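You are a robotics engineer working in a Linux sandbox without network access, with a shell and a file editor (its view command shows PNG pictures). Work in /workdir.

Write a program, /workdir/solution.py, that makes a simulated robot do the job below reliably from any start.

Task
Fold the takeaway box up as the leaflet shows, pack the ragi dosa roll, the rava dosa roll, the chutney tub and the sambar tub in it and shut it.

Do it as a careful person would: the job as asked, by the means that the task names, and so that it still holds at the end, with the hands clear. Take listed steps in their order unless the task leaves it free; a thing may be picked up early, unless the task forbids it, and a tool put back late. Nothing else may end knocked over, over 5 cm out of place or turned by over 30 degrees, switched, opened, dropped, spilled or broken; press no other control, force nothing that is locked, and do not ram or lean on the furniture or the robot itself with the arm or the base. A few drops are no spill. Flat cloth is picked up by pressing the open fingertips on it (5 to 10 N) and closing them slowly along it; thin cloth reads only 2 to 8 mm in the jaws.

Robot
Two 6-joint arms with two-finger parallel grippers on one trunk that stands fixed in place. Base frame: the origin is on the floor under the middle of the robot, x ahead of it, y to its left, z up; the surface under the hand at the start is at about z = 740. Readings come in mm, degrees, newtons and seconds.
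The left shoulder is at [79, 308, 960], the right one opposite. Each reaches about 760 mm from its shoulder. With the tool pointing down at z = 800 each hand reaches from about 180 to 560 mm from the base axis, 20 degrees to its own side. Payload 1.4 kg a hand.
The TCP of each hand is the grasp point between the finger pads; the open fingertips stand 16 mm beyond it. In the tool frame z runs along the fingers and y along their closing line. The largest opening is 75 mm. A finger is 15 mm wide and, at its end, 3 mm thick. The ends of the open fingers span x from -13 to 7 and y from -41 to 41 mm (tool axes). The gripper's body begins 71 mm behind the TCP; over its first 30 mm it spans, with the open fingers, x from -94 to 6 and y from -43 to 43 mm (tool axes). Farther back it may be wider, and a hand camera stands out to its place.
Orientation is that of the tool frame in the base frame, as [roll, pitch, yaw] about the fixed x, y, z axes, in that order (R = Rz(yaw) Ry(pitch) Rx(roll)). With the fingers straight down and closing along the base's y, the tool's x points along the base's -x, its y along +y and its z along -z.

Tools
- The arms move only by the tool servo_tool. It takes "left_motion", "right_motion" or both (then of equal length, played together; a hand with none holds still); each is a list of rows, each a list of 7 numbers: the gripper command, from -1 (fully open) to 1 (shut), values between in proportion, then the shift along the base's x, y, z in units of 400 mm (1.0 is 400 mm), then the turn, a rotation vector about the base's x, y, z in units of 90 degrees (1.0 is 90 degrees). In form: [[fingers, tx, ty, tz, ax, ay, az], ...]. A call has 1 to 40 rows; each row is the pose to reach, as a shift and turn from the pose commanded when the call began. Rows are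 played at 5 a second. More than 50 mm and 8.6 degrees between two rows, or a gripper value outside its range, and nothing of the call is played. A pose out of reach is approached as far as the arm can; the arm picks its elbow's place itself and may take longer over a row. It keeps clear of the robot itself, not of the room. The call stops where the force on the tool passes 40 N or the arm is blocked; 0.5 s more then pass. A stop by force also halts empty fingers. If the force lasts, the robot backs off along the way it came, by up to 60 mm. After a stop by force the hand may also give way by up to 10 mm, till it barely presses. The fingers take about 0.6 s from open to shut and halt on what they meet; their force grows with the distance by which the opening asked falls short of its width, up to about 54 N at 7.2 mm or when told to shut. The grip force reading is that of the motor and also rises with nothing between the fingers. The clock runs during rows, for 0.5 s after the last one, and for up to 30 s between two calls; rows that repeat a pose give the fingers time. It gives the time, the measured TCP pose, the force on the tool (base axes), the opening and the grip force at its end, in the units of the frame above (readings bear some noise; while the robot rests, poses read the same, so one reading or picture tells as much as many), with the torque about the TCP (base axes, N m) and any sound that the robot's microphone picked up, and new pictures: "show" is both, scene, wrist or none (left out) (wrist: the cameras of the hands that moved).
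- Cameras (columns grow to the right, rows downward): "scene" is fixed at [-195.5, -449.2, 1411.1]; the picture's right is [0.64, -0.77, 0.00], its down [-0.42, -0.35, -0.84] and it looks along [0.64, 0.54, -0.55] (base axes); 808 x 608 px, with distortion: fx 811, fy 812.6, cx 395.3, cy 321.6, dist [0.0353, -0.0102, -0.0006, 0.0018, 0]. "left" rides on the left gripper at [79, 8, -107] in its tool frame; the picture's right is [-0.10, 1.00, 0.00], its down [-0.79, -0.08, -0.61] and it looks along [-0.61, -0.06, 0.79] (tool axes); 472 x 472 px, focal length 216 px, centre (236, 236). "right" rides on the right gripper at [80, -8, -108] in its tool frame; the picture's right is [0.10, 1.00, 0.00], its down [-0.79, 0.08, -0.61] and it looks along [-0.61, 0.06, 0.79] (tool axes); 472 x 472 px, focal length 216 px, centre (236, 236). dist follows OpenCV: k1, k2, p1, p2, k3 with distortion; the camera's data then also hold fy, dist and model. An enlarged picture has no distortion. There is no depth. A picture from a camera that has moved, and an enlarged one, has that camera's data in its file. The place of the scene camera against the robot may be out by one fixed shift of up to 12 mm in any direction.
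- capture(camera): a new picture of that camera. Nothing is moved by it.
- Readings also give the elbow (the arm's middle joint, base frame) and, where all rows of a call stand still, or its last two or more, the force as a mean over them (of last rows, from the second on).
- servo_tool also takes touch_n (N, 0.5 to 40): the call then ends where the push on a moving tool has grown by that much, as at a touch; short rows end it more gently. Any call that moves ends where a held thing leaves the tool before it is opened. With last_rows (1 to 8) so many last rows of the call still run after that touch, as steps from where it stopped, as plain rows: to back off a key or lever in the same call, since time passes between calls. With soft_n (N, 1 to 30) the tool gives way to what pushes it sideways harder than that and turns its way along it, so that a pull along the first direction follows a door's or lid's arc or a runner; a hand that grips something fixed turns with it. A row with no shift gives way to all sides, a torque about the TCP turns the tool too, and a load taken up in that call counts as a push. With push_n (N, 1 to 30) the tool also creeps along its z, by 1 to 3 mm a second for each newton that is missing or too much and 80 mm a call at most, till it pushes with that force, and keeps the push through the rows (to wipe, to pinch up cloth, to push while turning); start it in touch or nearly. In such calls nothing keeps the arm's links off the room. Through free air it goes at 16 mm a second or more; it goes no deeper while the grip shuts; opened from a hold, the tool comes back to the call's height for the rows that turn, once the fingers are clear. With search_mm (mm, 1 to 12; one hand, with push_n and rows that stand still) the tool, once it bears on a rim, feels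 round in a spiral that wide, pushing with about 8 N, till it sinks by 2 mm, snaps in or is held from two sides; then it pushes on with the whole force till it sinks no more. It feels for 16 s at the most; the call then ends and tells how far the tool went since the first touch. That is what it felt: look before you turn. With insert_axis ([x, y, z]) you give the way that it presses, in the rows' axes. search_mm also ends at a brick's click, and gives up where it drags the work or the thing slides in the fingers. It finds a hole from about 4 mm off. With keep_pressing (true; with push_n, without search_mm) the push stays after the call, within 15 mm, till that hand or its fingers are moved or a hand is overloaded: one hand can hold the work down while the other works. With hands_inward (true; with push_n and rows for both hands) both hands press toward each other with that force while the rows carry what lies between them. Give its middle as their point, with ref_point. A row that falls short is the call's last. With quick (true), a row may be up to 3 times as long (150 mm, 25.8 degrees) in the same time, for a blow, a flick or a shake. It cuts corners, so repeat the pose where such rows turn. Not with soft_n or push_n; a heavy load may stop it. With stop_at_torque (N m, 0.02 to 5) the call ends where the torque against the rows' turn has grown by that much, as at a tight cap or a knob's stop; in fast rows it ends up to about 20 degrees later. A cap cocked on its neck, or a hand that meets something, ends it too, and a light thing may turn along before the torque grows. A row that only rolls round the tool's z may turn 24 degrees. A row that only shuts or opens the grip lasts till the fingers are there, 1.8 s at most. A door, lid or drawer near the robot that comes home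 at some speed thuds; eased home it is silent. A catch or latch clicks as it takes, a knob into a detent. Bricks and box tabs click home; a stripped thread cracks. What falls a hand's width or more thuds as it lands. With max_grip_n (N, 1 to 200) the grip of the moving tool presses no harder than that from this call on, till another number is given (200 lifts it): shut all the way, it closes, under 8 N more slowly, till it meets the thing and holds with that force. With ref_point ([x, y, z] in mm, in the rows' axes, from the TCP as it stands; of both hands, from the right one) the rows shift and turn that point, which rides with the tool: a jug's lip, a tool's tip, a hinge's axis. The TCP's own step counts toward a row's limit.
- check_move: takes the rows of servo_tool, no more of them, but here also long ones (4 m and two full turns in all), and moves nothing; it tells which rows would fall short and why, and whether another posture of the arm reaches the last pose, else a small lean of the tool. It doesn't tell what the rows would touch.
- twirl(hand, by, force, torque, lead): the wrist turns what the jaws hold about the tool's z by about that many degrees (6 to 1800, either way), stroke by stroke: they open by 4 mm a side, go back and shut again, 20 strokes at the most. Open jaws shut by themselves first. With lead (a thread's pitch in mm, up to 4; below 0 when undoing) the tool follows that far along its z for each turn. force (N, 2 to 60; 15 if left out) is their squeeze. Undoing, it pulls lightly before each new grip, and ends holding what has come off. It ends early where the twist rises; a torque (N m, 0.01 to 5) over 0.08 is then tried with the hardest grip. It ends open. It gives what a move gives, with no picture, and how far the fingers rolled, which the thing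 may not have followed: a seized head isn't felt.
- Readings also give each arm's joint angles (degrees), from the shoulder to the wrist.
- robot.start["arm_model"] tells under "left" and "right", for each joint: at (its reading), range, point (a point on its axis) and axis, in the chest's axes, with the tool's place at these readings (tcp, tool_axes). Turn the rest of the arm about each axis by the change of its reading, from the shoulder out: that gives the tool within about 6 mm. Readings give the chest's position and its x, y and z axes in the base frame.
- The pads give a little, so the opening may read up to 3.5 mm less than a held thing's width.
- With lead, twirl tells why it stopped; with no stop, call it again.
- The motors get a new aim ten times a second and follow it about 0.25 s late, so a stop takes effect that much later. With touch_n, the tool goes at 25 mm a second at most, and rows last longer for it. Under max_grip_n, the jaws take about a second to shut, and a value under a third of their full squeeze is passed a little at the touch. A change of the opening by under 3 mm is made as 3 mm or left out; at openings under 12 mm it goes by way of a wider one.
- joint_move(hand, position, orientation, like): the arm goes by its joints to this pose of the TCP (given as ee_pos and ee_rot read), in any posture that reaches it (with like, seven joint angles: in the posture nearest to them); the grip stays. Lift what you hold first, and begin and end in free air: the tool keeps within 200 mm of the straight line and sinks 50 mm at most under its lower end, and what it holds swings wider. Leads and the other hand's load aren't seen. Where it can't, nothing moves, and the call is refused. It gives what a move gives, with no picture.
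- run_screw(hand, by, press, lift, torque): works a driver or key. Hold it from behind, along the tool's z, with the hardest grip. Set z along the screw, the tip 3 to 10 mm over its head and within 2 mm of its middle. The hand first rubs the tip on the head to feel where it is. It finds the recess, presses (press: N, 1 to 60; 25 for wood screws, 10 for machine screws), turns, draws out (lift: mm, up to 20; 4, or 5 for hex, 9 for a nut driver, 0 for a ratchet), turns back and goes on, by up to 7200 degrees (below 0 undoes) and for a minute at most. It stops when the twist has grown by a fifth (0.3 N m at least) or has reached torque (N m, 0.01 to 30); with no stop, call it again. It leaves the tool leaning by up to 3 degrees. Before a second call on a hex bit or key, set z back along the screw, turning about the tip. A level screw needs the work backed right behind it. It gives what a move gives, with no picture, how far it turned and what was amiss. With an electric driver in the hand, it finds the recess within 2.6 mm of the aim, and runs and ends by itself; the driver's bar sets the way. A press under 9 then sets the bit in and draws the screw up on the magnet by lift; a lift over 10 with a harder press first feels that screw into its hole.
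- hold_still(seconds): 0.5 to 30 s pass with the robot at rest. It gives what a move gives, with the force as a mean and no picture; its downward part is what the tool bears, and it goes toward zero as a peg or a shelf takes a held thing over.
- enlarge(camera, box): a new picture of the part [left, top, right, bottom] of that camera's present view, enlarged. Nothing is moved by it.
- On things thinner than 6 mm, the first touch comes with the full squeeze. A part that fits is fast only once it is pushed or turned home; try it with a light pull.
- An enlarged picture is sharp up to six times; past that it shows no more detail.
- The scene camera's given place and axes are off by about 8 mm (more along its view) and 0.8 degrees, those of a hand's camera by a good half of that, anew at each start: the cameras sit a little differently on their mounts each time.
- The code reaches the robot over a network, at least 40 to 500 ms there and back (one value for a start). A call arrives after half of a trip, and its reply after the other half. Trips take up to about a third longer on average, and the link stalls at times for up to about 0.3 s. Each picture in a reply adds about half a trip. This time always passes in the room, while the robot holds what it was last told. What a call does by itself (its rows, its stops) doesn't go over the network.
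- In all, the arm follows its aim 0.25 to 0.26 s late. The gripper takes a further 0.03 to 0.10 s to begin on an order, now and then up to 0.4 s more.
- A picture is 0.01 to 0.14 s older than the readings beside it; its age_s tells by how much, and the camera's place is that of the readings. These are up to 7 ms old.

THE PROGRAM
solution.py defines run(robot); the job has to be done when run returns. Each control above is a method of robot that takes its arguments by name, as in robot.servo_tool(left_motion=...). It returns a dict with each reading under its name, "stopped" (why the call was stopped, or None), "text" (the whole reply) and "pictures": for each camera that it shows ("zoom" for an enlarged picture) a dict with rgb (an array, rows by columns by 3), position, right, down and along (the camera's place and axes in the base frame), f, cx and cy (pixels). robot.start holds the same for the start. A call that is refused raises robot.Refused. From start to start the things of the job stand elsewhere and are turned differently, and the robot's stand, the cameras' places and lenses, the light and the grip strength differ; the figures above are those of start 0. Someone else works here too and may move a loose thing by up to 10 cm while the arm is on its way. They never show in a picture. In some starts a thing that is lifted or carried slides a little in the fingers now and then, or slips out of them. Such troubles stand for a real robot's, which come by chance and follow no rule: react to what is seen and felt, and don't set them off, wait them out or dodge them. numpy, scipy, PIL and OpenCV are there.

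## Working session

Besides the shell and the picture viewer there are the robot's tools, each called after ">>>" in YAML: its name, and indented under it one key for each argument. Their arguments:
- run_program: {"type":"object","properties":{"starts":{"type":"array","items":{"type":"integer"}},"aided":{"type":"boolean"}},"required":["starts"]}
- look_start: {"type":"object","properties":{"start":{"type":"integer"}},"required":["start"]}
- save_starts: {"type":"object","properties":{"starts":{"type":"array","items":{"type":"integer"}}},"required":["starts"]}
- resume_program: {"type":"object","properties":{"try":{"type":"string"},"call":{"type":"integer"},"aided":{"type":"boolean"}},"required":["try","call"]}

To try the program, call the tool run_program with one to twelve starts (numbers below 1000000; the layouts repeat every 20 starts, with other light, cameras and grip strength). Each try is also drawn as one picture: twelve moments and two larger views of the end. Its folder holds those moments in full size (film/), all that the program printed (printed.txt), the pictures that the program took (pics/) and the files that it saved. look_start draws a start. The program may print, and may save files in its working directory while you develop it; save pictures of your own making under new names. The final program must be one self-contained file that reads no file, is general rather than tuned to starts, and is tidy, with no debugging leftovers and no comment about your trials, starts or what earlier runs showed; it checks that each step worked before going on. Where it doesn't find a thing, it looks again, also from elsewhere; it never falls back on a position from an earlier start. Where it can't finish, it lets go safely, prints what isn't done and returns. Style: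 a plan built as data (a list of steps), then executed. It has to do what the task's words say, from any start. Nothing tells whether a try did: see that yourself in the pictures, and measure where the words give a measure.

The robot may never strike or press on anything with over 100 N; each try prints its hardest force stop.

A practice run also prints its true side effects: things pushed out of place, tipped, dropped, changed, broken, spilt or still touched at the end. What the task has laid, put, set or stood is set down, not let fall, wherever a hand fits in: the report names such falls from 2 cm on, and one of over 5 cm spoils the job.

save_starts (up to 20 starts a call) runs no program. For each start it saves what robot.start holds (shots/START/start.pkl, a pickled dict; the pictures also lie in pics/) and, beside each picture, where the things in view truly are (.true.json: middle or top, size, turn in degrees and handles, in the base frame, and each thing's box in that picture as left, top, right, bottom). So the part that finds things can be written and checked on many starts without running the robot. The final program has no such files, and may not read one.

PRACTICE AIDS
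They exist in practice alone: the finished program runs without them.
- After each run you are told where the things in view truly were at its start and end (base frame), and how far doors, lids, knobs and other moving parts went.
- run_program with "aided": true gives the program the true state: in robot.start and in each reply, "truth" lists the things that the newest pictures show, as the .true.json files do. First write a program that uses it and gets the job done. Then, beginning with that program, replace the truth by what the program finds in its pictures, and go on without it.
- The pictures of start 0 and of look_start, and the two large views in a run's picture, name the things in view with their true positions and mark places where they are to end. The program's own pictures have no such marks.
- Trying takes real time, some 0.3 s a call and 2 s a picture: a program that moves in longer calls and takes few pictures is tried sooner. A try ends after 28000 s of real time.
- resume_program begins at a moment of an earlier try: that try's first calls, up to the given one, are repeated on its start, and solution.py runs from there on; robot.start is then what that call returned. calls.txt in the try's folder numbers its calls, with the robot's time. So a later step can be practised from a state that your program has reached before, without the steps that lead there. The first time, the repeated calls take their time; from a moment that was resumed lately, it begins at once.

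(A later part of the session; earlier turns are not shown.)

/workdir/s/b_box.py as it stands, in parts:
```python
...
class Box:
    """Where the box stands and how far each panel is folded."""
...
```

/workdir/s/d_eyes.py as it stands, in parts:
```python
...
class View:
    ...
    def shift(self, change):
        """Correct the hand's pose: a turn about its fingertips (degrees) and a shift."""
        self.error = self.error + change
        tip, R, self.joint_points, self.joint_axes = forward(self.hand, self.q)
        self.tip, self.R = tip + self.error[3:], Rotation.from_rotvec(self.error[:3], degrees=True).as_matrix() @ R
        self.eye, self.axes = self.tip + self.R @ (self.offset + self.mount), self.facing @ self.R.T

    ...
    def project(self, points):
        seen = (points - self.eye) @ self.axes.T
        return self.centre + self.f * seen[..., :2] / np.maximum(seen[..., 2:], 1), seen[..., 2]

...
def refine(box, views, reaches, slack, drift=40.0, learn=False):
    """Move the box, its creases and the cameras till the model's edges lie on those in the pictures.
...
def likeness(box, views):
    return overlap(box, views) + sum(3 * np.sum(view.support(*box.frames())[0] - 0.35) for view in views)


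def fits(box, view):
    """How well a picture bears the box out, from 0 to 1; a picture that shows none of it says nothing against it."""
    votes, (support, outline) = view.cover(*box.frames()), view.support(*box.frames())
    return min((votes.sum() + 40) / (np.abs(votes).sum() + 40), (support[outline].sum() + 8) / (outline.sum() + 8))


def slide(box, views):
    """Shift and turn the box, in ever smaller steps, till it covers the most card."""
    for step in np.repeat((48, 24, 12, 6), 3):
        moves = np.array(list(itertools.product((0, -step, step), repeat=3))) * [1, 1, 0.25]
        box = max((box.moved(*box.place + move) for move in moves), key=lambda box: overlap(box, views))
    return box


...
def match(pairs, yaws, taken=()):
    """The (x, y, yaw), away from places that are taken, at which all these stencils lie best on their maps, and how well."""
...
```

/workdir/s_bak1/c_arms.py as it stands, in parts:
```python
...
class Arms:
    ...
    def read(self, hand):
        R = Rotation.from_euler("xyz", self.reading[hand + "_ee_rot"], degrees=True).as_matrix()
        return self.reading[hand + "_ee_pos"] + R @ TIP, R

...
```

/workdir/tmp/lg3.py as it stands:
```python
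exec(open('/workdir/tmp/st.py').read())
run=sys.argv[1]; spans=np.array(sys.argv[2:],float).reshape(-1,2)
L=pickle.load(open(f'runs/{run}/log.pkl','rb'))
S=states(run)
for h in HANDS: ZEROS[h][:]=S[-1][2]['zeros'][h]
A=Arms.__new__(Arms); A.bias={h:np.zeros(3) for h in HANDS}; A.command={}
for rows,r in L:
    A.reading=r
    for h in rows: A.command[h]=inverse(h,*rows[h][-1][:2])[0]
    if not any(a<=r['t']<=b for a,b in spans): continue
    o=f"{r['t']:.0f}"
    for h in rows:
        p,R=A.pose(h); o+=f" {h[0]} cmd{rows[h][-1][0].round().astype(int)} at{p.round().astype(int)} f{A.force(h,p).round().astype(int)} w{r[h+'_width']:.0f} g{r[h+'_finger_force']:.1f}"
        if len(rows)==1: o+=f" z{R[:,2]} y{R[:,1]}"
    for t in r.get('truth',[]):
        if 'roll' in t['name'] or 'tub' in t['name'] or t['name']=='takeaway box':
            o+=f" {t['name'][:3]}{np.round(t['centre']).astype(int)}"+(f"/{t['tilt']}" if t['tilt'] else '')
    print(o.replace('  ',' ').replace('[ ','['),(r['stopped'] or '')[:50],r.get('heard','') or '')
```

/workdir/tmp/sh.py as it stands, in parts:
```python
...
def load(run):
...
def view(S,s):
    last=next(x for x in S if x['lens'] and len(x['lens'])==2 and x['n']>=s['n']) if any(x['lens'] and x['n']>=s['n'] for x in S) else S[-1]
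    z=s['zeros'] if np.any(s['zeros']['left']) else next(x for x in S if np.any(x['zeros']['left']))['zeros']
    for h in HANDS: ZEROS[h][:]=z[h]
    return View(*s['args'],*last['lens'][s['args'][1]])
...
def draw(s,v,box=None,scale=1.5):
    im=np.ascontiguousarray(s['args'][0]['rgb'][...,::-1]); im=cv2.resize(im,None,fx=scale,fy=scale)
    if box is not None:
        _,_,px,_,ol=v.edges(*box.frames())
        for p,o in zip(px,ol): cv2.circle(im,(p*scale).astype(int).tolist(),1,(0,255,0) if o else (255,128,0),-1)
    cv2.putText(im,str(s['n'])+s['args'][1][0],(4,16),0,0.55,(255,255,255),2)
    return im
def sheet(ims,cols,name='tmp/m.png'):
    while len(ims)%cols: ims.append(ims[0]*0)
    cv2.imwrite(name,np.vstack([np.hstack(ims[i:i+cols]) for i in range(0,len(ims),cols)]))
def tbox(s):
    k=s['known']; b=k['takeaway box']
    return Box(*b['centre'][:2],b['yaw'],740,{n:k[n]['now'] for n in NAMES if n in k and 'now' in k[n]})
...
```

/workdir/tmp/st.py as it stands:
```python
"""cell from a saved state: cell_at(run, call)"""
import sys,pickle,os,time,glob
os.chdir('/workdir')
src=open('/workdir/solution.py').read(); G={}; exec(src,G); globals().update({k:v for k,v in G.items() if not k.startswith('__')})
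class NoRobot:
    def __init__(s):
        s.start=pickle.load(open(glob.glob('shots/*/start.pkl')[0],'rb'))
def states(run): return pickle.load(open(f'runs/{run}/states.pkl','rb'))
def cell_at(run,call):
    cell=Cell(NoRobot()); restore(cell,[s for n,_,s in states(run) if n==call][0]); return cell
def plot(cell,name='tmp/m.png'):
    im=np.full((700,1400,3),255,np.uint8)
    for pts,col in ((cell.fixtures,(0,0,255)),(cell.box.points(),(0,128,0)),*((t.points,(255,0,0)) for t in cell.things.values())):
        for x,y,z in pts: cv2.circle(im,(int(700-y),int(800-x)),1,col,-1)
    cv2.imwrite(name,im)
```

```bash
cd /workdir; head -24 runs/085_start112/detail.txt | cut -c1-230; echo; grep -n "confirm\|survey\|arrange" runs/085_start118/detail.txt | tail -22 | cut -c1-260; echo; grep -n "confirm\|survey\|arrange\|lower" runs/085_start115/detail.txt | tail -14 | cut -c1-260; cat tmp/sh.py
```

```text
[19 t=27] spot ragi [ 672.2 -232.9  136. ] 0.65
[19 t=27] spot rava [ 713.2 -276.2  131. ] 0.69
[19 t=27] spot chut [628. 566.   0.] 0.69
[19 t=27] spot samb [346.9 561.7   0. ] 1.0
[19 t=27] spot plat [ 692.1 -258.3  131.5] 0.76
[31 t=56] spot ragi [ 666.6 -237.2  136. ] 0.59
[31 t=56] spot rava [ 705.4 -279.2  131. ] 0.66
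[31 t=56] spot chut [624.7 560.9   0. ] 0.59
[31 t=56] spot samb [346. 560.   0.] 0.92
[31 t=56] spot plat [ 684.  -259.4  133. ] 0.75
[31 t=56] arrange right side [384.6 251.5 177.9] 15 [410.   40.  177.9]
[33 t=63] confirm [383. 250. 178.] [-10.4  -2.3  -0.3] [0.88] [ 0.3  0.1 -0.   0.2  0.2  1.3]
[44 t=90] survey [409.  81. 177.] [-9.   0.3  0.2] [0.89, 0.91]
[44 t=90] arrange right side [409.   81.3 177.2] 17 None
[46 t=95] confirm [409.  82. 177.] [-9.   1.2 -0.1] [0.11] [-0.  -0.   0.  -0.  -0.1 -0.1]
[60 t=124] survey [409.  81. 177.] [-9.   0.4  0.1] [0.9, 0.91, 0.88, 0.92]
[60 t=124] 124s rs -1 (0)
[60 t=124] arrange right side [409.   81.4 177.1] 17 None
[62 t=129] confirm [408.  82. 177.] [-10.3   0.6  -0.3] [0.1] [-0.  -0.   0.   0.1 -0.  -0.1]
[75 t=157] survey [409.  81. 177.] [-8.8  0.1  0.1] [0.9, 0.89, 0.89, 0.91] llw=-3(0)
[75 t=157] 157s rs -0 (0)
[75 t=157] arrange right side [409.2  81.1 177.1] 17 None
[77 t=163] confirm [409.  83. 177.] [-8.7  1.6 -0.4] [0.11] [-0.  -0.   0.  -0.  -0.1 -0.2] llw=-3
[90 t=191] survey [409.  81. 177.] [-8.8  0.4  0.1] [0.89, 0.91, 0.88, 0.91] llw=-3(0)

249:[464 t=969] confirm [371.  -8. 260.] [-4.9 10.4  1.1] [0.79] [ 0.4  0.1  0.2 -0.6 -0.9 -1.4] fw=93(90) wt=93(88) iw=94 bw=44 l=41 lf=-6(-11) rs=91 rfe=88 rbe=90 ls=92 llw=70 lfe=88 lbe=92
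252:[480 t=1017] survey [369. -13. 261.] [-6.8  4.5  1.9] [0.82, 0.84] fw=93(90) wt=94(88) iw=94 bw=45 l=47 lf=-7 rs=92(89) rlw=75 rfe=87 rbe=89 ls=92 llw=71 lfe=87 lbe=91
258:[480 t=1017] arrange lid flap [369.2 -12.5 260.9] 17 None
259:[482 t=1022] confirm [371.  -8. 259.] [-11.9  50.6  12.1] [0.06] [ 0.   0.1  0.  -0.2 -0.4 -0.2] fw=93(90) wt=94(88) iw=94 bw=45 l=47(61) lf=-7(-13) rs=92 rlw=75 rfe=87 rbe=89 ls=92 llw=71 lfe=87 lbe=91
260:[497 t=1061] survey [379. -51. 249.] [-4.4  8.1  1.8] [0.73, 0.87, 0.84, 0.86] fw=91 wt=93(88) iw=93 bw=46 l=46 lf=-7(-13) rs=93(89) rlw=79 rfe=87 rbe=89 ls=91 llw=73 lfe=87 lbe=92
261:[503 t=1080] survey [379. -51. 249.] [-4.3  7.7  1.7] [0.77, 0.87, 0.84, 0.86, 0.8, 0.83] fw=91 wt=93(88) iw=93 bw=45 l=46 lf=-9(-13) rs=93(89) rlw=80(77) rfe=87 rbe=89 ls=92 llw=74 lfe=87 lbe=92
267:[503 t=1080] arrange lid flap [378.7 -51.3 248.7] 15 None
268:[505 t=1111] confirm [375. -57. 249.] [-7.7  2.1  1.9] [0.79] [ 0.5  0.1  0.   0.3  0.5 -2.2] fw=90 wt=93(88) iw=93 bw=45 l=46 lf=-9 rs=93(89) rlw=80 rfe=87 rbe=89 ls=91 llw=74(69) lfe=87 lbe=92
269:[510 t=1121] confirm [379. -50. 249.] [-3.9  9.5  1.7] [0.75] [ 0.   0.1  0.1 -0.3 -0.7 -0.1] fw=90 wt=93(88) iw=93 bw=46 l=45 lf=-12 rs=93(89) rlw=80(77) rfe=87 rbe=89 ls=91 llw=74 lfe=87 lbe=92
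270:[510 t=1121] confirm [379. -50. 249.] [-3.6  9.4  1.7] [0.75] [ 0.   0.1  0.1 -0.4 -0.7 -0. ] fw=90 wt=93(88) iw=93 bw=45 l=46 lf=-14 rs=93(89) rlw=80(77) rfe=87 rbe=89 ls=91 llw=74 lfe=87 lbe=92
272:[531 t=1171] survey [381. -50. 249.] [-1.9  8.8  2. ] [0.71, 0.68, 0.74, 0.84] fw=89 wt=90 iw=91 bw=39(44) l=51(45) lf=35 rs=93(89) rlw=79 rfe=88 rbe=90 ls=94 llw=75 lfe=88 lbe=93
273:[537 t=1189] survey [380. -52. 249.] [-2.6  7.5  2. ] [0.75, 0.69, 0.73, 0.8, 0.74, 0.81] fw=92 wt=93(88) iw=93 bw=38(44) l=51(45) lf=35 rs=93(89) rlw=77 rfe=88 rbe=89 ls=94 llw=42 lfe=87 lbe=92
275:[537 t=1189] arrange lid flap [380.4 -51.5 249. ] 16 [385.  20. 280.]
276:[539 t=1224] confirm [372. -58. 249.] [-10.6   1.4   1.8] [0.76] [ 0.5  0.4  0.1  0.7  0.5 -4.9] fw=92 wt=93(88) iw=93 bw=38 l=51 lf=35 rs=93(89) rlw=77 rfe=88 rbe=89 ls=94(90) llw=42 lfe=87 lbe=92
277:[547 t=1240] confirm [389.  21. 280.] [-7.8  4.8  1.9] [0.59] [ 0.4 -0.  -0.  -0.4 -0.1 -3.9] fw=92 wt=93(87) iw=93 bw=38(44) l=51(44) lf=35 rs=93 rlw=77 rfe=88 rbe=89 ls=94(90) llw=42(69) lfe=87 lbe=92
278:[560 t=1274] survey [390.  22. 280.] [-7.2  6.4  1.9] [0.78, 0.81, 0.73, 0.77] fw=91 wt=93(87) iw=93 bw=38 l=50 lf=35 rs=92(89) rlw=79 rfe=87 rbe=88 ls=92 llw=43(69) lfe=87 lbe=91
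279:[566 t=1293] survey [388.  23. 280.] [-8.7  6.5  2. ] [0.77, 0.83, 0.78, 0.82, 0.81, 0.82] fw=92 wt=93(87) iw=93 bw=40 l=48 lf=36 rs=93(89) rlw=81 rfe=87 rbe=88 ls=92 llw=70 lfe=87 lbe=90
285:[566 t=1293] arrange lid flap [388.3  22.5 280. ] 21 [345. -20. 290.]
286:[568 t=1326] confirm [384.  13. 280.] [-12.7  -2.6   1.6] [0.75] [ 0.1  0.1  0.1  0.4  0.8 -1.1] fw=92 wt=93(87) iw=93 bw=40 l=48 lf=36 rs=92(89) rlw=81(77) rfe=87 rbe=88 ls=92 llw=70 lfe=87 lbe=90
287:[577 t=1345] confirm [349. -10. 290.] [-10.1   5.9   1.9] [0.35] [-0.2  0.2 -0.1 -0.3 -0.9 -1.4] fw=92 wt=93(86) iw=93 bw=40(44) l=48 lf=36 rs=92(89) rlw=81 rfe=87 rbe=88 ls=92 llw=70 lfe=87 lbe=90
288:[590 t=1379] survey [354. -10. 290.] [-5.2  5.8  2.3] [0.61, 0.8, 0.81, 0.88] fw=93(90) wt=93(86) iw=93 bw=39 l=49 lf=37 rs=92 rlw=81(77) rfe=87 rbe=88 ls=93 llw=71 lfe=87 lbe=90
289:[596 t=1397] survey [353.  -9. 290.] [-6.2  6.8  2.3] [0.6, 0.81, 0.81, 0.88, 0.74, 0.81] fw=93(90) wt=93(86) iw=93 bw=40 l=48 lf=37 rs=92 rlw=81(77) rfe=87 rbe=88 ls=93(90) llw=72(69) lfe=88 lbe=89

344:[693 t=1447] lower 19 right [ 40 -30 -30] ('left', 52, 0, [[0.46, 0.83, 0.31], [-0.7, 0.12, 0.7], [0.54, -0.54, 0.64]]) ('right', 52, 0, [[-0.46, 0.83, 0.31], [-0.7, -0.12, -0.7], [-0.54, -0.54, 0.64]])
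345:[695 t=1460] confirm [351.   2. 270.] [6.8 5.  1.3] [0.76] [ 0.1 -0.   0.  -0.5 -0.1 -0.6] fw=89 wt=88 iw=89 bw=26(32) l=18(10) lf=68 rs=96(90) rlw=74(70) rfe=92 rbe=86(89) ls=95(90) llw=68 lfe=90 lbe=85
346:[698 t=1467] confirm [348.  -3. 269.] [ 4.  -0.5 -0.7] [0.41] [ 0.3 -0.2  0.   0.3  0.4 -0.8] fw=89 wt=88 iw=89 bw=68(79) l=40(20) lf=68 rs=96(90) rlw=74(70) rfe=92 rbe=86(89) ls=95(90) llw=68 lfe=90 lbe=85(89)
347:[716 t=1510] survey [346.   2. 270.] [1.6 4.7 0.8] [0.8, 0.83, 0.83, 0.77] fw=89 wt=88(92) iw=89 bw=25 l=18 lf=67 rs=95(90) rlw=74(71) rfe=92 rbe=86(89) ls=95(90) llw=68 lfe=90 lbe=85
349:[716 t=1510] arrange lid [345.6   1.7 269.8] 23 None
350:[716 t=1510] lower 19 right [ 30 -20 -30] ('left', 52, 0, [[0.46, 0.83, 0.31], [-0.7, 0.12, 0.7], [0.54, -0.54, 0.64]]) ('right', 52, 0, [[-0.46, 0.83, 0.31], [-0.7, -0.12, -0.7], [-0.54, -0.54, 0.64]])
351:[718 t=1522] confirm [346.   4. 270.] [2.2 6.8 0.9] [0.78] [-0.4 -0.2  0.1 -0.1 -0.2 -1.9] fw=89 wt=88 iw=89 bw=26(32) l=17(10) lf=67 rs=95(90) rlw=73 rfe=92 rbe=86(89) ls=95(90) llw=68 lfe=90 lbe=85
352:[721 t=1529] confirm [343.  -2. 270.] [-1.3 -0.5  0.6] [0.38] [ 0.3 -0.1 -0.   0.3  0.6 -0.6] fw=89 wt=88 iw=89 bw=68(80) l=40(21) lf=67 rs=95(90) rlw=73 rfe=92 rbe=86(89) ls=95(90) llw=68 lfe=90 lbe=85(89)
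353:[739 t=1572] survey [344.   1. 270.] [1.3 3.9 0.5] [0.8, 0.79, 0.84, 0.83] fw=90 wt=88(92) iw=89 bw=26 l=17 lf=67 rs=95(90) rlw=74(71) rfe=92 rbe=85(89) ls=95(90) llw=68 lfe=91 lbe=85
359:[739 t=1572] arrange lid [344.3   0.9 269.5] 23 None
360:[739 t=1572] lower 19 right [ 30 -20 -30] ('left', 52, 0, [[0.46, 0.83, 0.31], [-0.7, 0.12, 0.7], [0.54, -0.54, 0.64]]) ('right', 52, 0, [[-0.46, 0.83, 0.31], [-0.7, -0.12, -0.7], [-0.54, -0.54, 0.64]])
361:[741 t=1586] confirm [346.   2. 270.] [2.5 5.3 0.7] [0.84] [-0.3 -0.2  0.  -0.1 -0.1 -1.7] fw=90 wt=88 iw=89 bw=27(32) l=16(10) lf=67 rs=95(90) rlw=74(71) rfe=92 rbe=85(89) ls=95(90) llw=68 lfe=91 lbe=85
362:[744 t=1593] confirm [349.   2. 273.] [4.6 4.2 4.1] [0.38] [ 0.2 -0.4 -0.1 -0.3  0.  -1.4] fw=90 wt=88 iw=89 bw=68(82) l=40(21) lf=67 rs=95(90) rlw=74(71) rfe=92 rbe=85(89) ls=95(90) llw=68 lfe=91 lbe=85(89)
363:[762 t=1636] survey [344.   1. 269.] [0.7 4.  1.2] [0.79, 0.84, 0.85, 0.85] fw=90 wt=88(92) iw=89 bw=26 l=15 lf=67 rs=95(90) rlw=74(70) rfe=92 rbe=85(89) ls=95(90) llw=68 lfe=91 lbe=85
"""load the shots of a run: views(run, a, b)"""
import sys,pickle,os,time
os.chdir('/workdir')
src=open('/workdir/solution.py').read(); G={}; exec(src,G); globals().update({k:v for k,v in G.items() if not k.startswith('__')})
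def load(run):
    import glob
    f=glob.glob(f'runs/{run}*/shots.pkl' if '_' not in run else f'runs/{run}/shots.pkl')[0]; S=pickle.load(open(f,'rb'))
    files=sorted(glob.glob(f[:-9]+'pics/*_left.png')+glob.glob(f[:-9]+'pics/*_right.png'),key=lambda p:int(os.path.basename(p).split('_')[0]))[-len(S):]
    class Lazy(dict):
        def __missing__(d,k): return cv2.imread(d['file'])[...,::-1]
    for s,p in zip(S,files):
        if 'rgb' not in s['args'][0]: s['args']=(Lazy(s['args'][0],file=p),*s['args'][1:])
    return S
def view(S,s):
    last=next(x for x in S if x['lens'] and len(x['lens'])==2 and x['n']>=s['n']) if any(x['lens'] and x['n']>=s['n'] for x in S) else S[-1]
    z=s['zeros'] if np.any(s['zeros']['left']) else next(x for x in S if np.any(x['zeros']['left']))['zeros']
    for h in HANDS: ZEROS[h][:]=z[h]
    return View(*s['args'],*last['lens'][s['args'][1]])
def views(S,a,b):
    return [view(S,s) for s in S if a<=s['n']<=b]
def draw(s,v,box=None,scale=1.5):
    im=np.ascontiguousarray(s['args'][0]['rgb'][...,::-1]); im=cv2.resize(im,None,fx=scale,fy=scale)
    if box is not None:
        _,_,px,_,ol=v.edges(*box.frames())
        for p,o in zip(px,ol): cv2.circle(im,(p*scale).astype(int).tolist(),1,(0,255,0) if o else (255,128,0),-1)
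    cv2.putText(im,str(s['n'])+s['args'][1][0],(4,16),0,0.55,(255,255,255),2)
    return im
def sheet(ims,cols,name='tmp/m.png'):
    while len(ims)%cols: ims.append(ims[0]*0)
    cv2.imwrite(name,np.vstack([np.hstack(ims[i:i+cols]) for i in range(0,len(ims),cols)]))
def tbox(s):
    k=s['known']; b=k['takeaway box']
    return Box(*b['centre'][:2],b['yaw'],740,{n:k[n]['now'] for n in NAMES if n in k and 'now' in k[n]})
if __name__=='__main__':
    S=load(sys.argv[1]); a,b=int(sys.argv[2]),int(sys.argv[3]); ims=[]
    sel=[s for s in S if a<=s['n']<=b]
    for i,s in enumerate(sel):
        v=view(S,s); fit=next((x['fit'] for x in S if x['n']>=s['n'] and 'fit' in x),None)
        box=fit and Box(*fit[0],740,fit[1])
        if box: refine(box,[v],(5,4,3),{},drift=0.1)
        ims.append(draw(s,v,box,float(sys.argv[4]) if len(sys.argv)>4 else 1))
    sheet(ims,min(len(ims),4 if len(ims)>4 else 2 if len(ims)==4 else 3))
```

```bash
cd /workdir && cat > tmp/pick.py <<'E'
"""pick.py scale RUN:call ... -> sheet of those shots with their fits"""
exec(open('/workdir/tmp/sh.py').read().split("if __name__")[0])
ims=[]
for a in sys.argv[2:]:
    run,n=a.split(':'); S=load(run); s=[s for s in S if s['n']<int(n)][-1]; v=view(S,s)
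    fit=next((x['fit'] for x in S if x['n']>=s['n'] and 'fit' in x),None); box=fit and Box(*fit[0],740,fit[1])
    if box: refine(box,[v],(5,4,3),{},drift=0.1)
    ims.append(draw(s,v,box,float(sys.argv[1])))
sheet(ims,min(len(ims),3))
E
python3 tmp/pick.py 1 085_start112:46 085_start118:482 085_start118:547 085_start118:577 085_start115:698 085_start115:695; python3 tmp/lg3.py 085_start118 1000 1030 | cut -c1-150;  python3 tmp/lg3.py 085_start118 1111 1140 | cut -c1-150
```

```text
1002 l cmd[290 400 900] at[289 397 900] f[0 1 -1] w0 g44.6 z[-0. -0. -1.] y[0. 1. -0.] tak[376 -17 741] rag[405 -401 756] rav[345 -406 756] chu[389 49
1005 l cmd[395 91 994] at[398 93 995] f[0 -3 -2] w75 g0.1 z[0.1 -0.6 -0.8] y[-0.8 0.4 -0.5] tak[376 -17 741] rag[405 -401 756] rav[345 -406 756] chu[3
1008 l cmd[290 400 900] at[288 399 899] f[0 0 2] w75 g0.0 z[-0. -0. -1.] y[-0. 1. -0.] tak[376 -17 741] rag[405 -401 756] rav[345 -406 756] chu[389 49
1012 r cmd[354 -47 1038] at[353 -46 1038] f[0 0 1] w75 g0.0 z[0.3 0.2 -0.9] y[-1. -0. -0.3] tak[376 -17 741] rag[405 -401 756] rav[345 -406 756] chu[3
1017 r cmd[290 -400 900] at[291 -400 900] f[0 0 -1] w75 g0.0 z[-0. 0. -1.] y[-0. 1. 0.] tak[376 -17 741] rag[405 -401 756] rav[345 -406 756] chu[389 4
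1022 l cmd[378 42 835] at[381 42 836] f[0 0 -1] w0 g40.1 z[0.1 -0.2 -1. ] y[0.5 0.9 -0.1] tak[383 -59 741] rag[405 -401 756] rav[345 -406 756] chu[389
1024 l cmd[381 42 836] at[382 41 837] f[0 0 -1] w0 g39.6 z[0.1 -0.2 -1. ] y[0.5 0.9 -0.1] tak[383 -59 741] rag[405 -401 756] rav[345 -406 756] chu[389
1026 l cmd[370 58 909] at[371 58 908] f[0 0 1] w0 g40.3 z[0.1 -0.2 -1. ] y[0.5 0.9 -0.1] tak[383 -59 741] rag[405 -401 756] rav[345 -406 756] chu[389 
1029 l cmd[290 400 900] at[291 400 900] f[0 0 0] w0 g39.9 z[0. -0. -1.] y[0. 1. -0.] tak[383 -59 741] rag[405 -401 756] rav[345 -406 756] chu[389 494 
1111 l cmd[352 18 833] at[351 18 832] f[0 0 1] w0 g43.5 z[0. 0. -1.] y[0. 1. 0.] tak[383 -59 741] rag[405 -401 756] rav[345 -406 756] chu[389 494 754]
1114 l cmd[348 12 751] at[347 11 755] f[0 0 -5] w0 g43.2 z[0. 0. -1.] y[0. 1. 0.] tak[383 -59 741] rag[405 -401 756] rav[345 -406 756] chu[389 494 754
1116 l cmd[350 15 735] at[349 12 744] f[0 -1 -11] w0 g42.9 z[0. 0. -1.] y[0. 1. 0.] tak[383 -59 741] rag[405 -401 756] rav[345 -406 756] chu[389 494 7
1117 l cmd[352 20 726] at[349 13 744] f[0  0 -21] w0 g43.5 z[0. 0. -1.] y[0. 1. 0.] tak[383 -59 741] rag[405 -401 756] rav[345 -406 756] chu[389 494 7
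1121 r cmd[472 -159 1030] at[471 -159 1030] f[0 0 -1] w48 g0.1 z[0.2 0.3 -0.9] y[-0.9 0.4 -0.1] tak[383 -59 741] rag[405 -401 756] rav[345 -406 756] c
1124 r cmd[482 -133 984] at[483 -132 983] f[-1 0 1] w16 g0.0 z[0.2 0.3 -0.9] y[-0.9 0.4 -0.1] tak[383 -59 741] rag[405 -401 756] rav[345 -406 756] chu
1126 r cmd[482 -133 984] at[482 -132 984] f[0 0 0] w2 g57.9 z[0.2 0.3 -0.9] y[-0.9 0.4 -0.1] tak[383 -59 741] rag[405 -401 756] rav[345 -406 756] chu[
1129 r cmd[501 -140 958] at[490 -136 997] f[179 -5 -27] w2 g58.1 z[0.9 0.1 -0.3] y[-0.3 0.2 -0.9] tak[383 -59 742] rag[405 -401 756] rav[345 -406 756]
1130 r cmd[492 -136 965] at[494 -136 969] f[-4 0 0] w28 g0.0 z[0.9 0.1 -0.3] y[-0.3 0.1 -0.9] tak[383 -59 741] rag[405 -401 756] rav[345 -406 756] chu
1132 r cmd[421 -141 990] at[423 -140 994] f[-4 0 0] w28 g0.0 z[0.9 0.1 -0.3] y[-0.3 0.1 -0.9] tak[383 -59 741] rag[405 -401 756] rav[345 -406 756] chu
1134 l cmd[348 14 741] at[347 12 744] f[0 0 -4] w0 g43.3 z[0. 0. -1.] y[0. 1. 0.] tak[383 -59 741] rag[405 -401 756] rav[345 -406 756] chu[389 494 754
1136 l cmd[348 13 816] at[347 14 817] f[0 0 -2] w0 g43.8 z[-0. 0. -1.] y[0. 1. 0.] tak[383 -59 741] rag[405 -401 756] rav[345 -406 756] chu[389 494 75
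1140 l cmd[290 400 900] at[290 400 901] f[0 0 -1] w0 g43.7 z[-0. 0. -1.] y[-0. 1. 0.] tak[383 -59 741] rag[405 -401 756] rav[345 -406 756] chu[389 494
```

View /workdir/tmp/m.png

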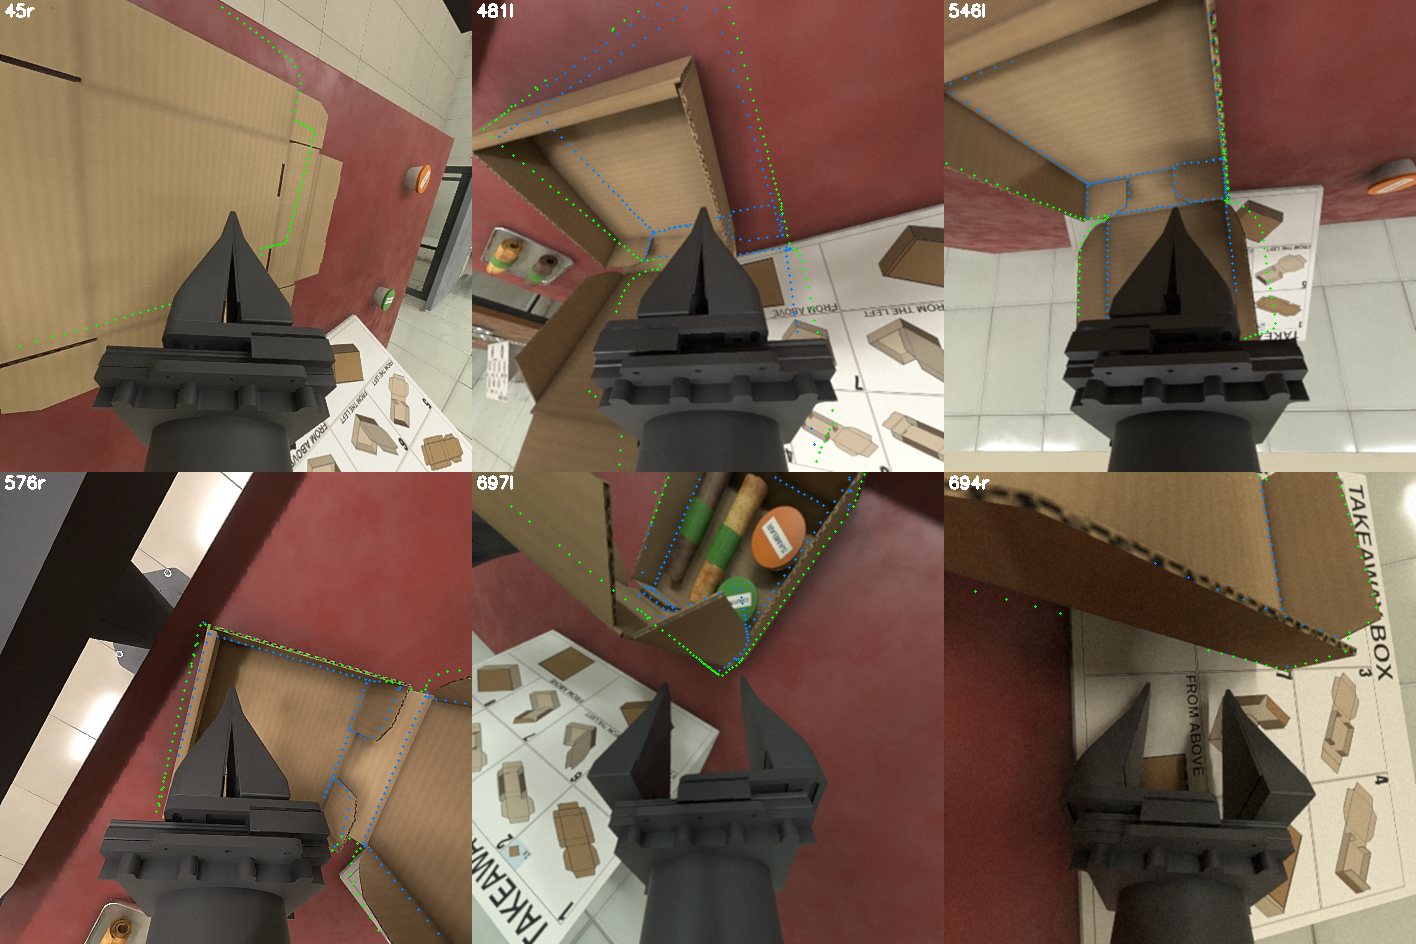

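```bash
cd /workdir && cat > tmp/t.py <<'E'
exec(open('/workdir/tmp/sh.py').read().split("if __name__")[0])
for run in ('082_start52','083_start72','084_start72','085_start112','085_start118','083_start78'):
    S=load(run); print(run,{h:np.degrees(z) for h,z in S[-1]['zeros'].items()}, {h:m[1] for h,m in S[-1]['lens'].items()})
S=load('085_start112'); s=[s for s in S if s['n']<46][-1]; v=view(S,s); print(np.degrees(v.q))
b=Box(*s['box'][0],740,s['box'][1])
for reaches in ((12,9,7,5,4,3),(24,16,12,9,7,5,4,3),(40,30,24,16,12,9,7,5,4,3)):
    v.shift(-v.error); o=refine(b,[v],reaches,{},drift=10); print(o.place,fits(o,v),v.error)
v.shift(-v.error); o=refine(slide(b,[v]),[v],(12,9,7,5,4,3),{},drift=10); print(o.place,fits(o,v),v.error, tbox(s).place)
L=pickle.load(open('runs/085_start112/log.pkl','rb'))
for rows,r in L:
    if 90<r['t']<100: print(r['t'],{h:rows[h][-1][0] for h in rows},r['right_joint angles'],r['stopped'],[k for k in r if 'reach' in k])
E
python3 tmp/t.py; grep -n "arrange back wall" -A24 runs/085_start115/detail.txt | cut -c1-200 | head -34
```

```text
082_start52 {'left': array([-0.4, -0.3,  0.3,  1.4,  0.2,  7.4]), 'right': array([-0.8, -0.2, -0.5,  4.7,  0.2, -2.2])} {'left': array([-0.4,  0.8, -4.2]), 'right': array([-8.2,  4.2,  7.8])}
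083_start72 {'left': array([-0.2, -0.2,  0.3,  1.3,  0.3,  7.4]), 'right': array([-0.6, -0.1, -0.5,  4.5,  0.3, -1.5])} {'left': array([ 1.5,  3.6, -1.9]), 'right': array([-3.9,  2. , 12. ])}
084_start72 {'left': array([ 0. , -0.2,  0.3,  1.1,  0.4,  7.7]), 'right': array([-0.2,  0.1, -0.3,  4.3,  0.5, -0.9])} {'left': array([ 1.6,  3.3, -1.9]), 'right': array([-5. ,  2.9, 13.5])}
085_start112 {'left': array([-0.6, -0.2,  0.3,  1.5, -0. ,  7.1]), 'right': array([-0.6,  0.2, -0. ,  3.9, -0.1, -1.6])} {'left': array([9.8, 3.5, 1.2]), 'right': array([-4.2,  3.3,  4.1])}
085_start118 {'left': array([ 1.6,  0.4,  1. ,  3.8, -0.1,  0.8]), 'right': array([ 1.2, -0.8,  0.3, -1.6,  0.7,  0.3])} {'left': array([-4.7,  2.5,  1. ]), 'right': array([ 3.7,  2.2, -0.6])}
083_start78 {'left': array([1.5, 0.3, 1. , 3.7, 0. , 0.5]), 'right': array([ 1.3, -0.7,  0.3, -1.5,  0.7,  0.1])} {'left': array([ 2. , -1.2, -0.8]), 'right': array([-0.1,  1.6, -0.8])}
[32.9 77.2 20.1 75.2 39.6 28.1]
[409.   82.2 176.9] 0.11370067946093981 [-0.  -0.   0.  -0.  -0.1 -0.1]
[409.   82.3 176.8] 0.11344511624254683 [-0.  -0.   0.  -0.  -0.1 -0.1]
[435.2  82.3 179.6] 0.3434250825248134 [-0.   0.3 -0.1 -2.4 -0.1  0.6]
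[439.8 136.8 179.5] 0.32834900346566187 [ 0.  -0.1  0.1 -0.1 -0.1 -0.8] [418.  81. 177.]
90.4 {'right': array([ 290., -400.,  900.])} [-19.2, 6.0, 0.0, 112.8, 57.6, 89.9, -18.0] None []
94.7 {'right': array([408.8,  77.3, 838.1])} [33.0, 76.9, 0.0, 20.7, 74.8, 50.4, 28.1] None []
96.3 {'right': array([ 290., -400.,  900.])} [32.7, 77.1, 0.0, 25.8, 68.7, 50.2, 27.9] stopped in row 2 (right hand): the force on the tool passed its limit at 40 N (the readings are from after the stop); the commanded pose is now the measured one []
211:[399 t=725] arrange back wall [410.   26.9 178.4] 25 [390. 100. 180.]
212-[401 t=729] confirm [408.  27. 179.] [-1.9  3.   0.7] [0.8] [-0.   0.1 -0.   0.2 -0.  -3.2] fw=89 wt=91 iw=92(86) rs=93(90) rfe=90 rbe=90 ls=92 llw=-4 lfe=90 lbe=87
213-[409 t=743] confirm [388. 101. 180.] [-2.5  2.5  0.8] [0.84] [-0.1 -0.4  0.   0.2 -0.1 -0.6] fw=89 wt=91 iw=92(86) rs=93(90) rfe=90 rbe=90 ls=92 llw=-4 lfe=90 lbe=88
214-[414 t=753]    lane -195,115 F7,-3 fw=90 iw=87 lfe=90 ls=90 rfe=90 rs=90 wt=94
215-[415 t=756]    lane -53,189 F7,-1 fw=90 iw=87 lfe=90 rfe=90 wt=94
216-[416 t=756]    lane -59,183 F6,-1 bw=6 fw=90 iw=86 lfe=90 l=5 rfe=90 wt=94
217-[417 t=758]    lane -66,163 F8,-1 bw=18 fw=90 iw=86 lfe=90 l=9 rfe=90 wt=94
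218-[418 t=759]    lane -67,135 F8,-1 bw=35 fw=90 iw=86 lfe=90 l=9 rfe=90 wt=94
219-[419 t=760]    lane -59,105 F6,-2 bw=52 fw=90 iw=87 lfe=90 l=9 rfe=90 wt=94
220-[420 t=761]    lane -37,114 F5,-2 bw=64 fw=90 iw=87 lfe=90 l=9 rbe=90 rfe=90 wt=94
221-[421 t=762]    lane -13,118 F5,-2 bw=76 fw=90 iw=87 lfe=90 l=9 rbe=90 rfe=90 wt=94
222-[422 t=763]    lane 8,121 F8,-5 bw=88 fw=90 iw=87 lfe=90 l=8 rbe=90 rfe=90 wt=94
223-[423 t=764]    lane 47,167 F6,-4 fw=90 iw=87 lfe=90 l=21 rfe=90 rs=90 wt=94
224-[424 t=766]    lane 68,154 F6,-5 fw=90 iw=87 lfe=90 l=33 rfe=90 rs=90 wt=94
225-[428 t=771]    lane 77,130 F4,-4 fw=90 iw=87 lfe=90 ls=90 l=16 rfe=90 rs=90 wt=92
226-[429 t=772]    lane 87,113 F3,-4 bw=50 iw=87 lbe=87 ls=90 l=15 rs=90 wt=92
227-[430 t=773]    lane 87,92 F3,-4 bw=50 iw=87 lbe=87 ls=90 l=14 rbe=89 rs=90 wt=92
228-[431 t=774]    lane 89,75 F3,-4 bw=44 lbe=87 ls=90 l=14 rbe=89 rs=90 wt=92
229-[432 t=775]    lane 75,126 F3,-2 bw=45 lbe=87 ls=90 l=13 rbe=89 rs=90 wt=92
230-[434 t=781]    lane -133,193 F6,-5 bw=38 iw=87 lbe=87 ls=90 l=11 rbe=89 rs=90
231-[444 t=800] survey [373. 303. 184.] [ 0.6 11.1  0.3] [0.84, 0.7] fw=88 wt=90 iw=91(87) bw=36 l=9 rs=93 rfe=90 rbe=90 ls=93(90) lfe=90 lbe=86
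232-[452 t=821] survey [376. 298. 184.] [3.8 6.  0.1] [0.88, 0.74, 0.84, 0.81] fw=87 wt=89(92) iw=90(87) bw=38 l=10 lf=3 rs=92 rlw=4 rfe=90 rbe=91 ls=95(90) lfe=90 lbe=87
233-[458 t=845] survey [375. 298. 184.] [2.8 6.5 0.3] [0.88, 0.74, 0.84, 0.81, 0.9, 0.71] fw=88 wt=87(92) iw=89 bw=37 l=10 rs=91 rlw=3 rfe=90 rbe=91 ls=94(90) lfe=90 lbe=87
234-[458 t=845] spot ragi [ 469.5 -518.9   43. ] 0.66
235-[458 t=845] spot rava [ 515.9 -482.    37. ] 0.7
```

```bash
cd /workdir && cat > tmp/t.py <<'E'
exec(open('/workdir/tmp/sh.py').read().split("if __name__")[0])
S=load('085_start112'); s=[s for s in S if s['n']<46][-1]; v=view(S,s)
print({k:x for k,x in s['args'][0].items()}); print(v.eye,v.tip,v.offset,v.mount)
b=tbox(s); ims=[draw(s,v,b,1)]
best=(-1,)
for dz in range(-60,30,10):
  for dx in range(-45,46,15):
    for dy in range(-45,46,15):
        v.shift(-v.error); v.shift(np.r_[0,0,0,dx,dy,dz]); sc=likeness(b,[v])
        if sc>best[0]: best=(sc,dx,dy,dz)
print(best); v.shift(-v.error); v.shift(np.r_[0,0,0,best[1:]]); 
G['HAND_ERROR']=np.array([10,10,10,100,100,100.]); refine(b,[v],(24,16,12,9,7,5,4,3),{},drift=0.1); print(v.error,fits(b,v)); ims.append(draw(s,v,b,1))
L=pickle.load(open('runs/085_start112/log.pkl','rb'))
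for rows,r in L:
    if 94<r['t']<97: print({k:x for k,x in r.items() if k.startswith('right')})
sheet(ims,2)
E
python3 tmp/t.py
```

```text
{'position': array([378.1,  -0.8, 942.1]), 'right': array([-0.1,  0.8,  0.6]), 'down': array([ 0.9, -0.2,  0.4]), 'along': array([ 0.4,  0.6, -0.7]), 'f': 215.7, 'cx': 236.0, 'cy': 236.0, 'age_s': 0.11, 'file': 'runs/085_start112/pics/060_right.png'}
[378.4  -4.5 943.7] [413.3  79.2 841.4] [  77.4   -8.8 -119.5] [-4.2  3.3  4.1]
(np.float64(5616.171846133265), -30, -15, -30)
[ -4.5   5.9  -0.  -21.5 -20.2 -28.3] 0.9030117201643071
{'right_ee_pos': [425.2, 82.0, 854.3], 'right_ee_rot': [141.0, -10.5, -168.7], 'right_wrist_force': [-5.1, -3.1, 1.9], 'right_ft_torque': [0.05, -0.16, 0.03], 'right_width': 0.0, 'right_finger_force': 42.3, 'right_joint angles': [33.0, 76.9, 0.0, 20.7, 74.8, 50.4, 28.1], 'right_elbow': [293.0, -149.0, 1020.1], "right joints allow a turn about the tool's z of": [90.0, 0.0]}
{'right_ee_pos': [430.8, 82.8, 830.8], 'right_ee_rot': [140.5, -9.6, -168.7], 'right_wrist_force': [-4.7, -2.7, -5.2], 'right_ft_torque': [-0.03, 0.05, -0.03], 'right_width': 0.0, 'right_finger_force': 0.2, 'right_joint angles': [32.7, 77.1, 0.0, 25.8, 68.7, 50.2, 27.9], 'right_elbow': [293.0, -150.1, 1018.9], "right joints allow a turn about the tool's z of": [90.0, -150.0]}
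```

View /workdir/tmp/m.png

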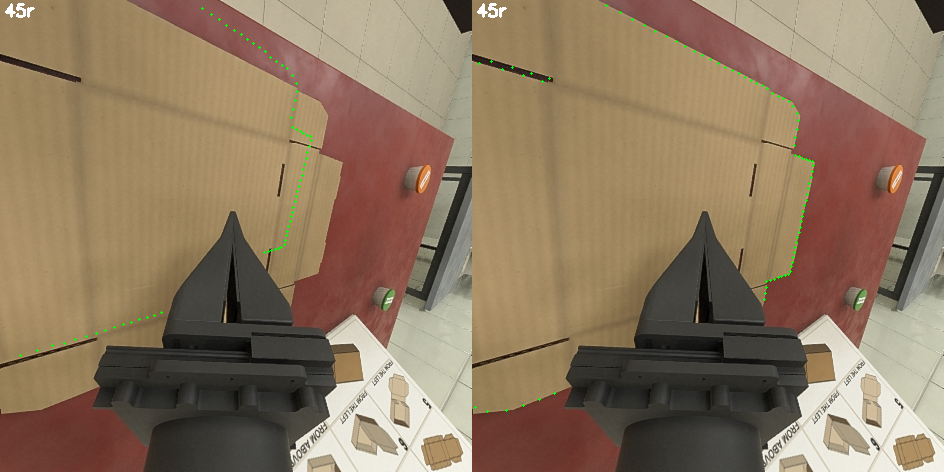

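```bash
cd /workdir && cat > tmp/t.py <<'E'
exec(open('/workdir/tmp/sh.py').read().split("if __name__")[0])
import glob,re
S=load('085_start112')
for s in S:
    if np.degrees(s['args'][2][2])<30: print(s['n'],s['args'][0]['age_s'],np.degrees(s['args'][2]),s['args'][0]['position'])
s=[s for s in S if s['n']<46][-1]; v=view(S,s)
P=np.array([[353,560,768.],[636,567,768]]); print(v.project(P)[0]); v.shift(np.array([-4.5,5.9,0,-21.5,-20.2,-28.3])); print(v.project(P)[0])
rows=[]
for f in sorted(glob.glob('runs/08[2-5]*/shots.pkl')):
    D={int(m.group(1)):l for l in open(f[:-9]+'detail.txt') for m in [re.match(r'\[(\d+) t=\d+\] confirm',l)] if m}
    for s in pickle.load(open(f,'rb')):
        if s['n']+1 in D:
            g=re.findall(r'\[([^]]*)\]',D[s['n']+1]); q=np.degrees(s['args'][2])
            if q[2]<36 and '112' not in f: rows.append((q[2],f.split('/')[1],s['n'],q,g[2],g[3]))
for r in sorted(rows,key=lambda r:r[0])[:25]: print(*r[1:])
E
python3 tmp/t.py; python3 - <<'E'
import pickle,numpy as np
L=pickle.load(open('/workdir/runs/085_start112/log.pkl','rb'))
for rows,r in L:
    if 90<r['t']<135 and 'right' in rows: print(r['t'],len(rows['right']),rows['right'][-1][0].round(),r['right_ee_pos'],r['right_joint angles'],r['right_wrist_force'],(r['stopped'] or '')[:30],[k for k in r if 'reach' in k])
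E
```

```text
45 0.11 [32.9 77.2 20.1 75.2 39.6 28.1] [378.1  -0.8 942.1]
61 0.106 [33.  75.6 23.5 73.5 39.6 28.2] [375.3  -1.9 944.1]
76 0.095 [32.9 76.5 22.2 74.4 39.7 28.1] [377.3  -2.  944.5]
91 0.114 [32.8 78.2 18.7 74.8 39.7 27.9] [381.5  -0.8 940.6]
107 0.119 [33.  74.9 25.2 72.6 39.5 28.8] [375.   -1.5 945.2]
122 0.101 [33.  80.9 13.8 75.5 39.5 28.2] [380.8   0.6 930.8]
137 0.097 [33.1 75.6 23.4 73.9 39.5 28.5] [375.2  -1.9 944.9]
152 0.119 [32.9 75.7 23.2 73.6 39.7 28.1] [377.4  -2.8 943.3]
167 0.121 [32.8 77.7 19.6 75.4 39.6 28.2] [379.1  -1.1 942.6]
[[389.7 162.3]
 [350.1 275.1]]
[[423.8 179.1]
 [389.3 299.4]]
085_start101 621 [-21.4  83.1  13.8  86.9 -38.6 -74.4] -7.7 -5.4 -0.1 0.88
083_start69 672 [22.4 77.4 18.5 87.9 29.  83.8] -1.8  0.7  0.9 0.88
084_start90 804 [26.1 73.2 18.8 88.3 -0.6 86.2] -1.7 -2.2  0.  0.91
085_start114 199 [ 38.8  75.8  19.4  78.2  36.9 -11.6] 0.3 8.2 0.6 0.89
085_start114 155 [ 38.8  76.5  19.5  79.2  37.3 -11.7] -4.1  5.8  0.8 0.87
085_start114 295 [ 39.2  76.1  19.5  77.6  37.1 -11.3] -1.5  4.6  0.6 0.84
083_start70 509 [-12.9  51.3  21.3  82.8 -12.3  60.3]  3.  -1.9  0.3 0.86
083_start63 839 [28.9 73.3 21.8 78.9 12.4 88. ] -12.2   0.6  -0.4 0.38
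085_start114 248 [ 38.8  73.5  25.   75.6  36.9 -11.9]  1.6  7.  -0.1 0.86
085_start100 43 [43.2 71.3 25.7 74.2 26.6 16.4]  1.  -1.2 -1.5 0.87
083_start71 540 [-18.   53.5  26.4  86.8 -14.4  48.1] -5.1 -7.4 -0.6 0.82
084_start87 620 [ -7.1  59.5  27.8  86.3  29.8 -42.7] -5.9  5.8  0.6 0.85
084_start88 579 [-24.7  45.1  28.2  83.5 -18.6  63.5] 3.4 4.8 0.8 0.82
084_start82 801 [29.4 70.4 29.3 81.6 15.9 91.5]  7.5 -5.3 -0.1 0.84
083_start79 475 [-10.8  51.1  29.5  75.1 -27.7  54.6] -5.  11.9  0.4 0.2
082_start49 616 [ 22.   46.7  30.   77.4  12.5 -55. ] -0.8  1.8  0.9 0.88
082_start57 478 [  7.8  53.8  30.2  83.3  27.1 -61.9] -8.6  7.9  0.2 0.76
085_start114 108 [ 39.   70.7  30.3  72.7  37.2 -11.5] 2.7 9.9 0.3 0.86
085_start104 527 [-19.2  45.8  30.8  82.3 -12.8  51. ]  2.3 -1.9 -1.  0.85
082_start40 541 [-20.6  46.4  31.   78.8 -13.7  61.8]  5.1  0.9 -1.  0.85
084_start93 619 [21.8 74.6 31.3 82.7 38.5 83.7] 8.2 0.1 0.2 0.89
084_start89 742 [26.6 68.3 31.4 72.6 13.7 90.1] -4.8  1.3  0.3 0.87
085_start101 495 [ 23.9  45.5  31.8  73.8  11.1 -56.6] -2.4 -2.8 -0.7 0.81
083_start79 56 [ 38.1  69.8  31.9  72.1  39.4 -14.8] -3.7 11.4  1.4 0.91
085_start118 30 [44.8 68.4 32.6 60.1 18.7 21.9] -4.4 11.2  1.3 0.89
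90.4 8 [ 290. -400.  900.] [305.5, -399.8, 914.6] [-19.2, 6.0, 0.0, 112.8, 57.6, 89.9, -18.0] [-1.7, -0.2, -1.2]  []
94.7 15 [409.  77. 838.] [425.2, 82.0, 854.3] [33.0, 76.9, 0.0, 20.7, 74.8, 50.4, 28.1] [-5.1, -3.1, 1.9]  []
96.3 15 [ 290. -400.  900.] [430.8, 82.8, 830.8] [32.7, 77.1, 0.0, 25.8, 68.7, 50.2, 27.9] [-4.7, -2.7, -5.2] stopped in row 2 (right hand): []
100.1 15 [ 290. -400.  900.] [311.1, -399.0, 922.7] [-19.3, 5.0, 0.0, 111.7, 58.0, 88.4, -19.8] [3.9, -1.1, 1.6]  []
109.3 8 [ 383. -145.  992.] [395.7, -147.7, 1007.9] [10.6, 15.2, 0.0, 85.7, 63.7, 62.4, 15.8] [-4.3, -1.2, -1.6]  []
112.0 8 [ 290. -400.  900.] [306.2, -399.9, 912.9] [-19.2, 6.2, 0.0, 113.0, 57.1, 90.0, -18.1] [2.3, 0.3, 0.2]  []
120.9 10 [ 386. -107. 1031.] [398.7, -103.0, 1049.3] [20.5, 24.4, 0.0, 61.0, 80.2, 72.8, 23.7] [-3.1, -1.0, -3.8]  []
124.0 10 [ 290. -400.  900.] [305.9, -401.3, 914.6] [-19.5, 6.1, 0.0, 112.7, 57.4, 89.7, -18.5] [1.2, -0.1, 0.8]  []
129.4 15 [409.  77. 838.] [423.4, 82.1, 853.7] [33.0, 75.5, 0.0, 23.8, 73.3, 50.3, 28.2] [-7.2, -3.8, 1.4]  []
133.6 15 [ 290. -400.  900.] [304.1, -403.0, 912.3] [-19.7, 6.5, 0.0, 112.9, 57.3, 90.6, -17.3] [4.0, -1.5, -0.2]  []
```

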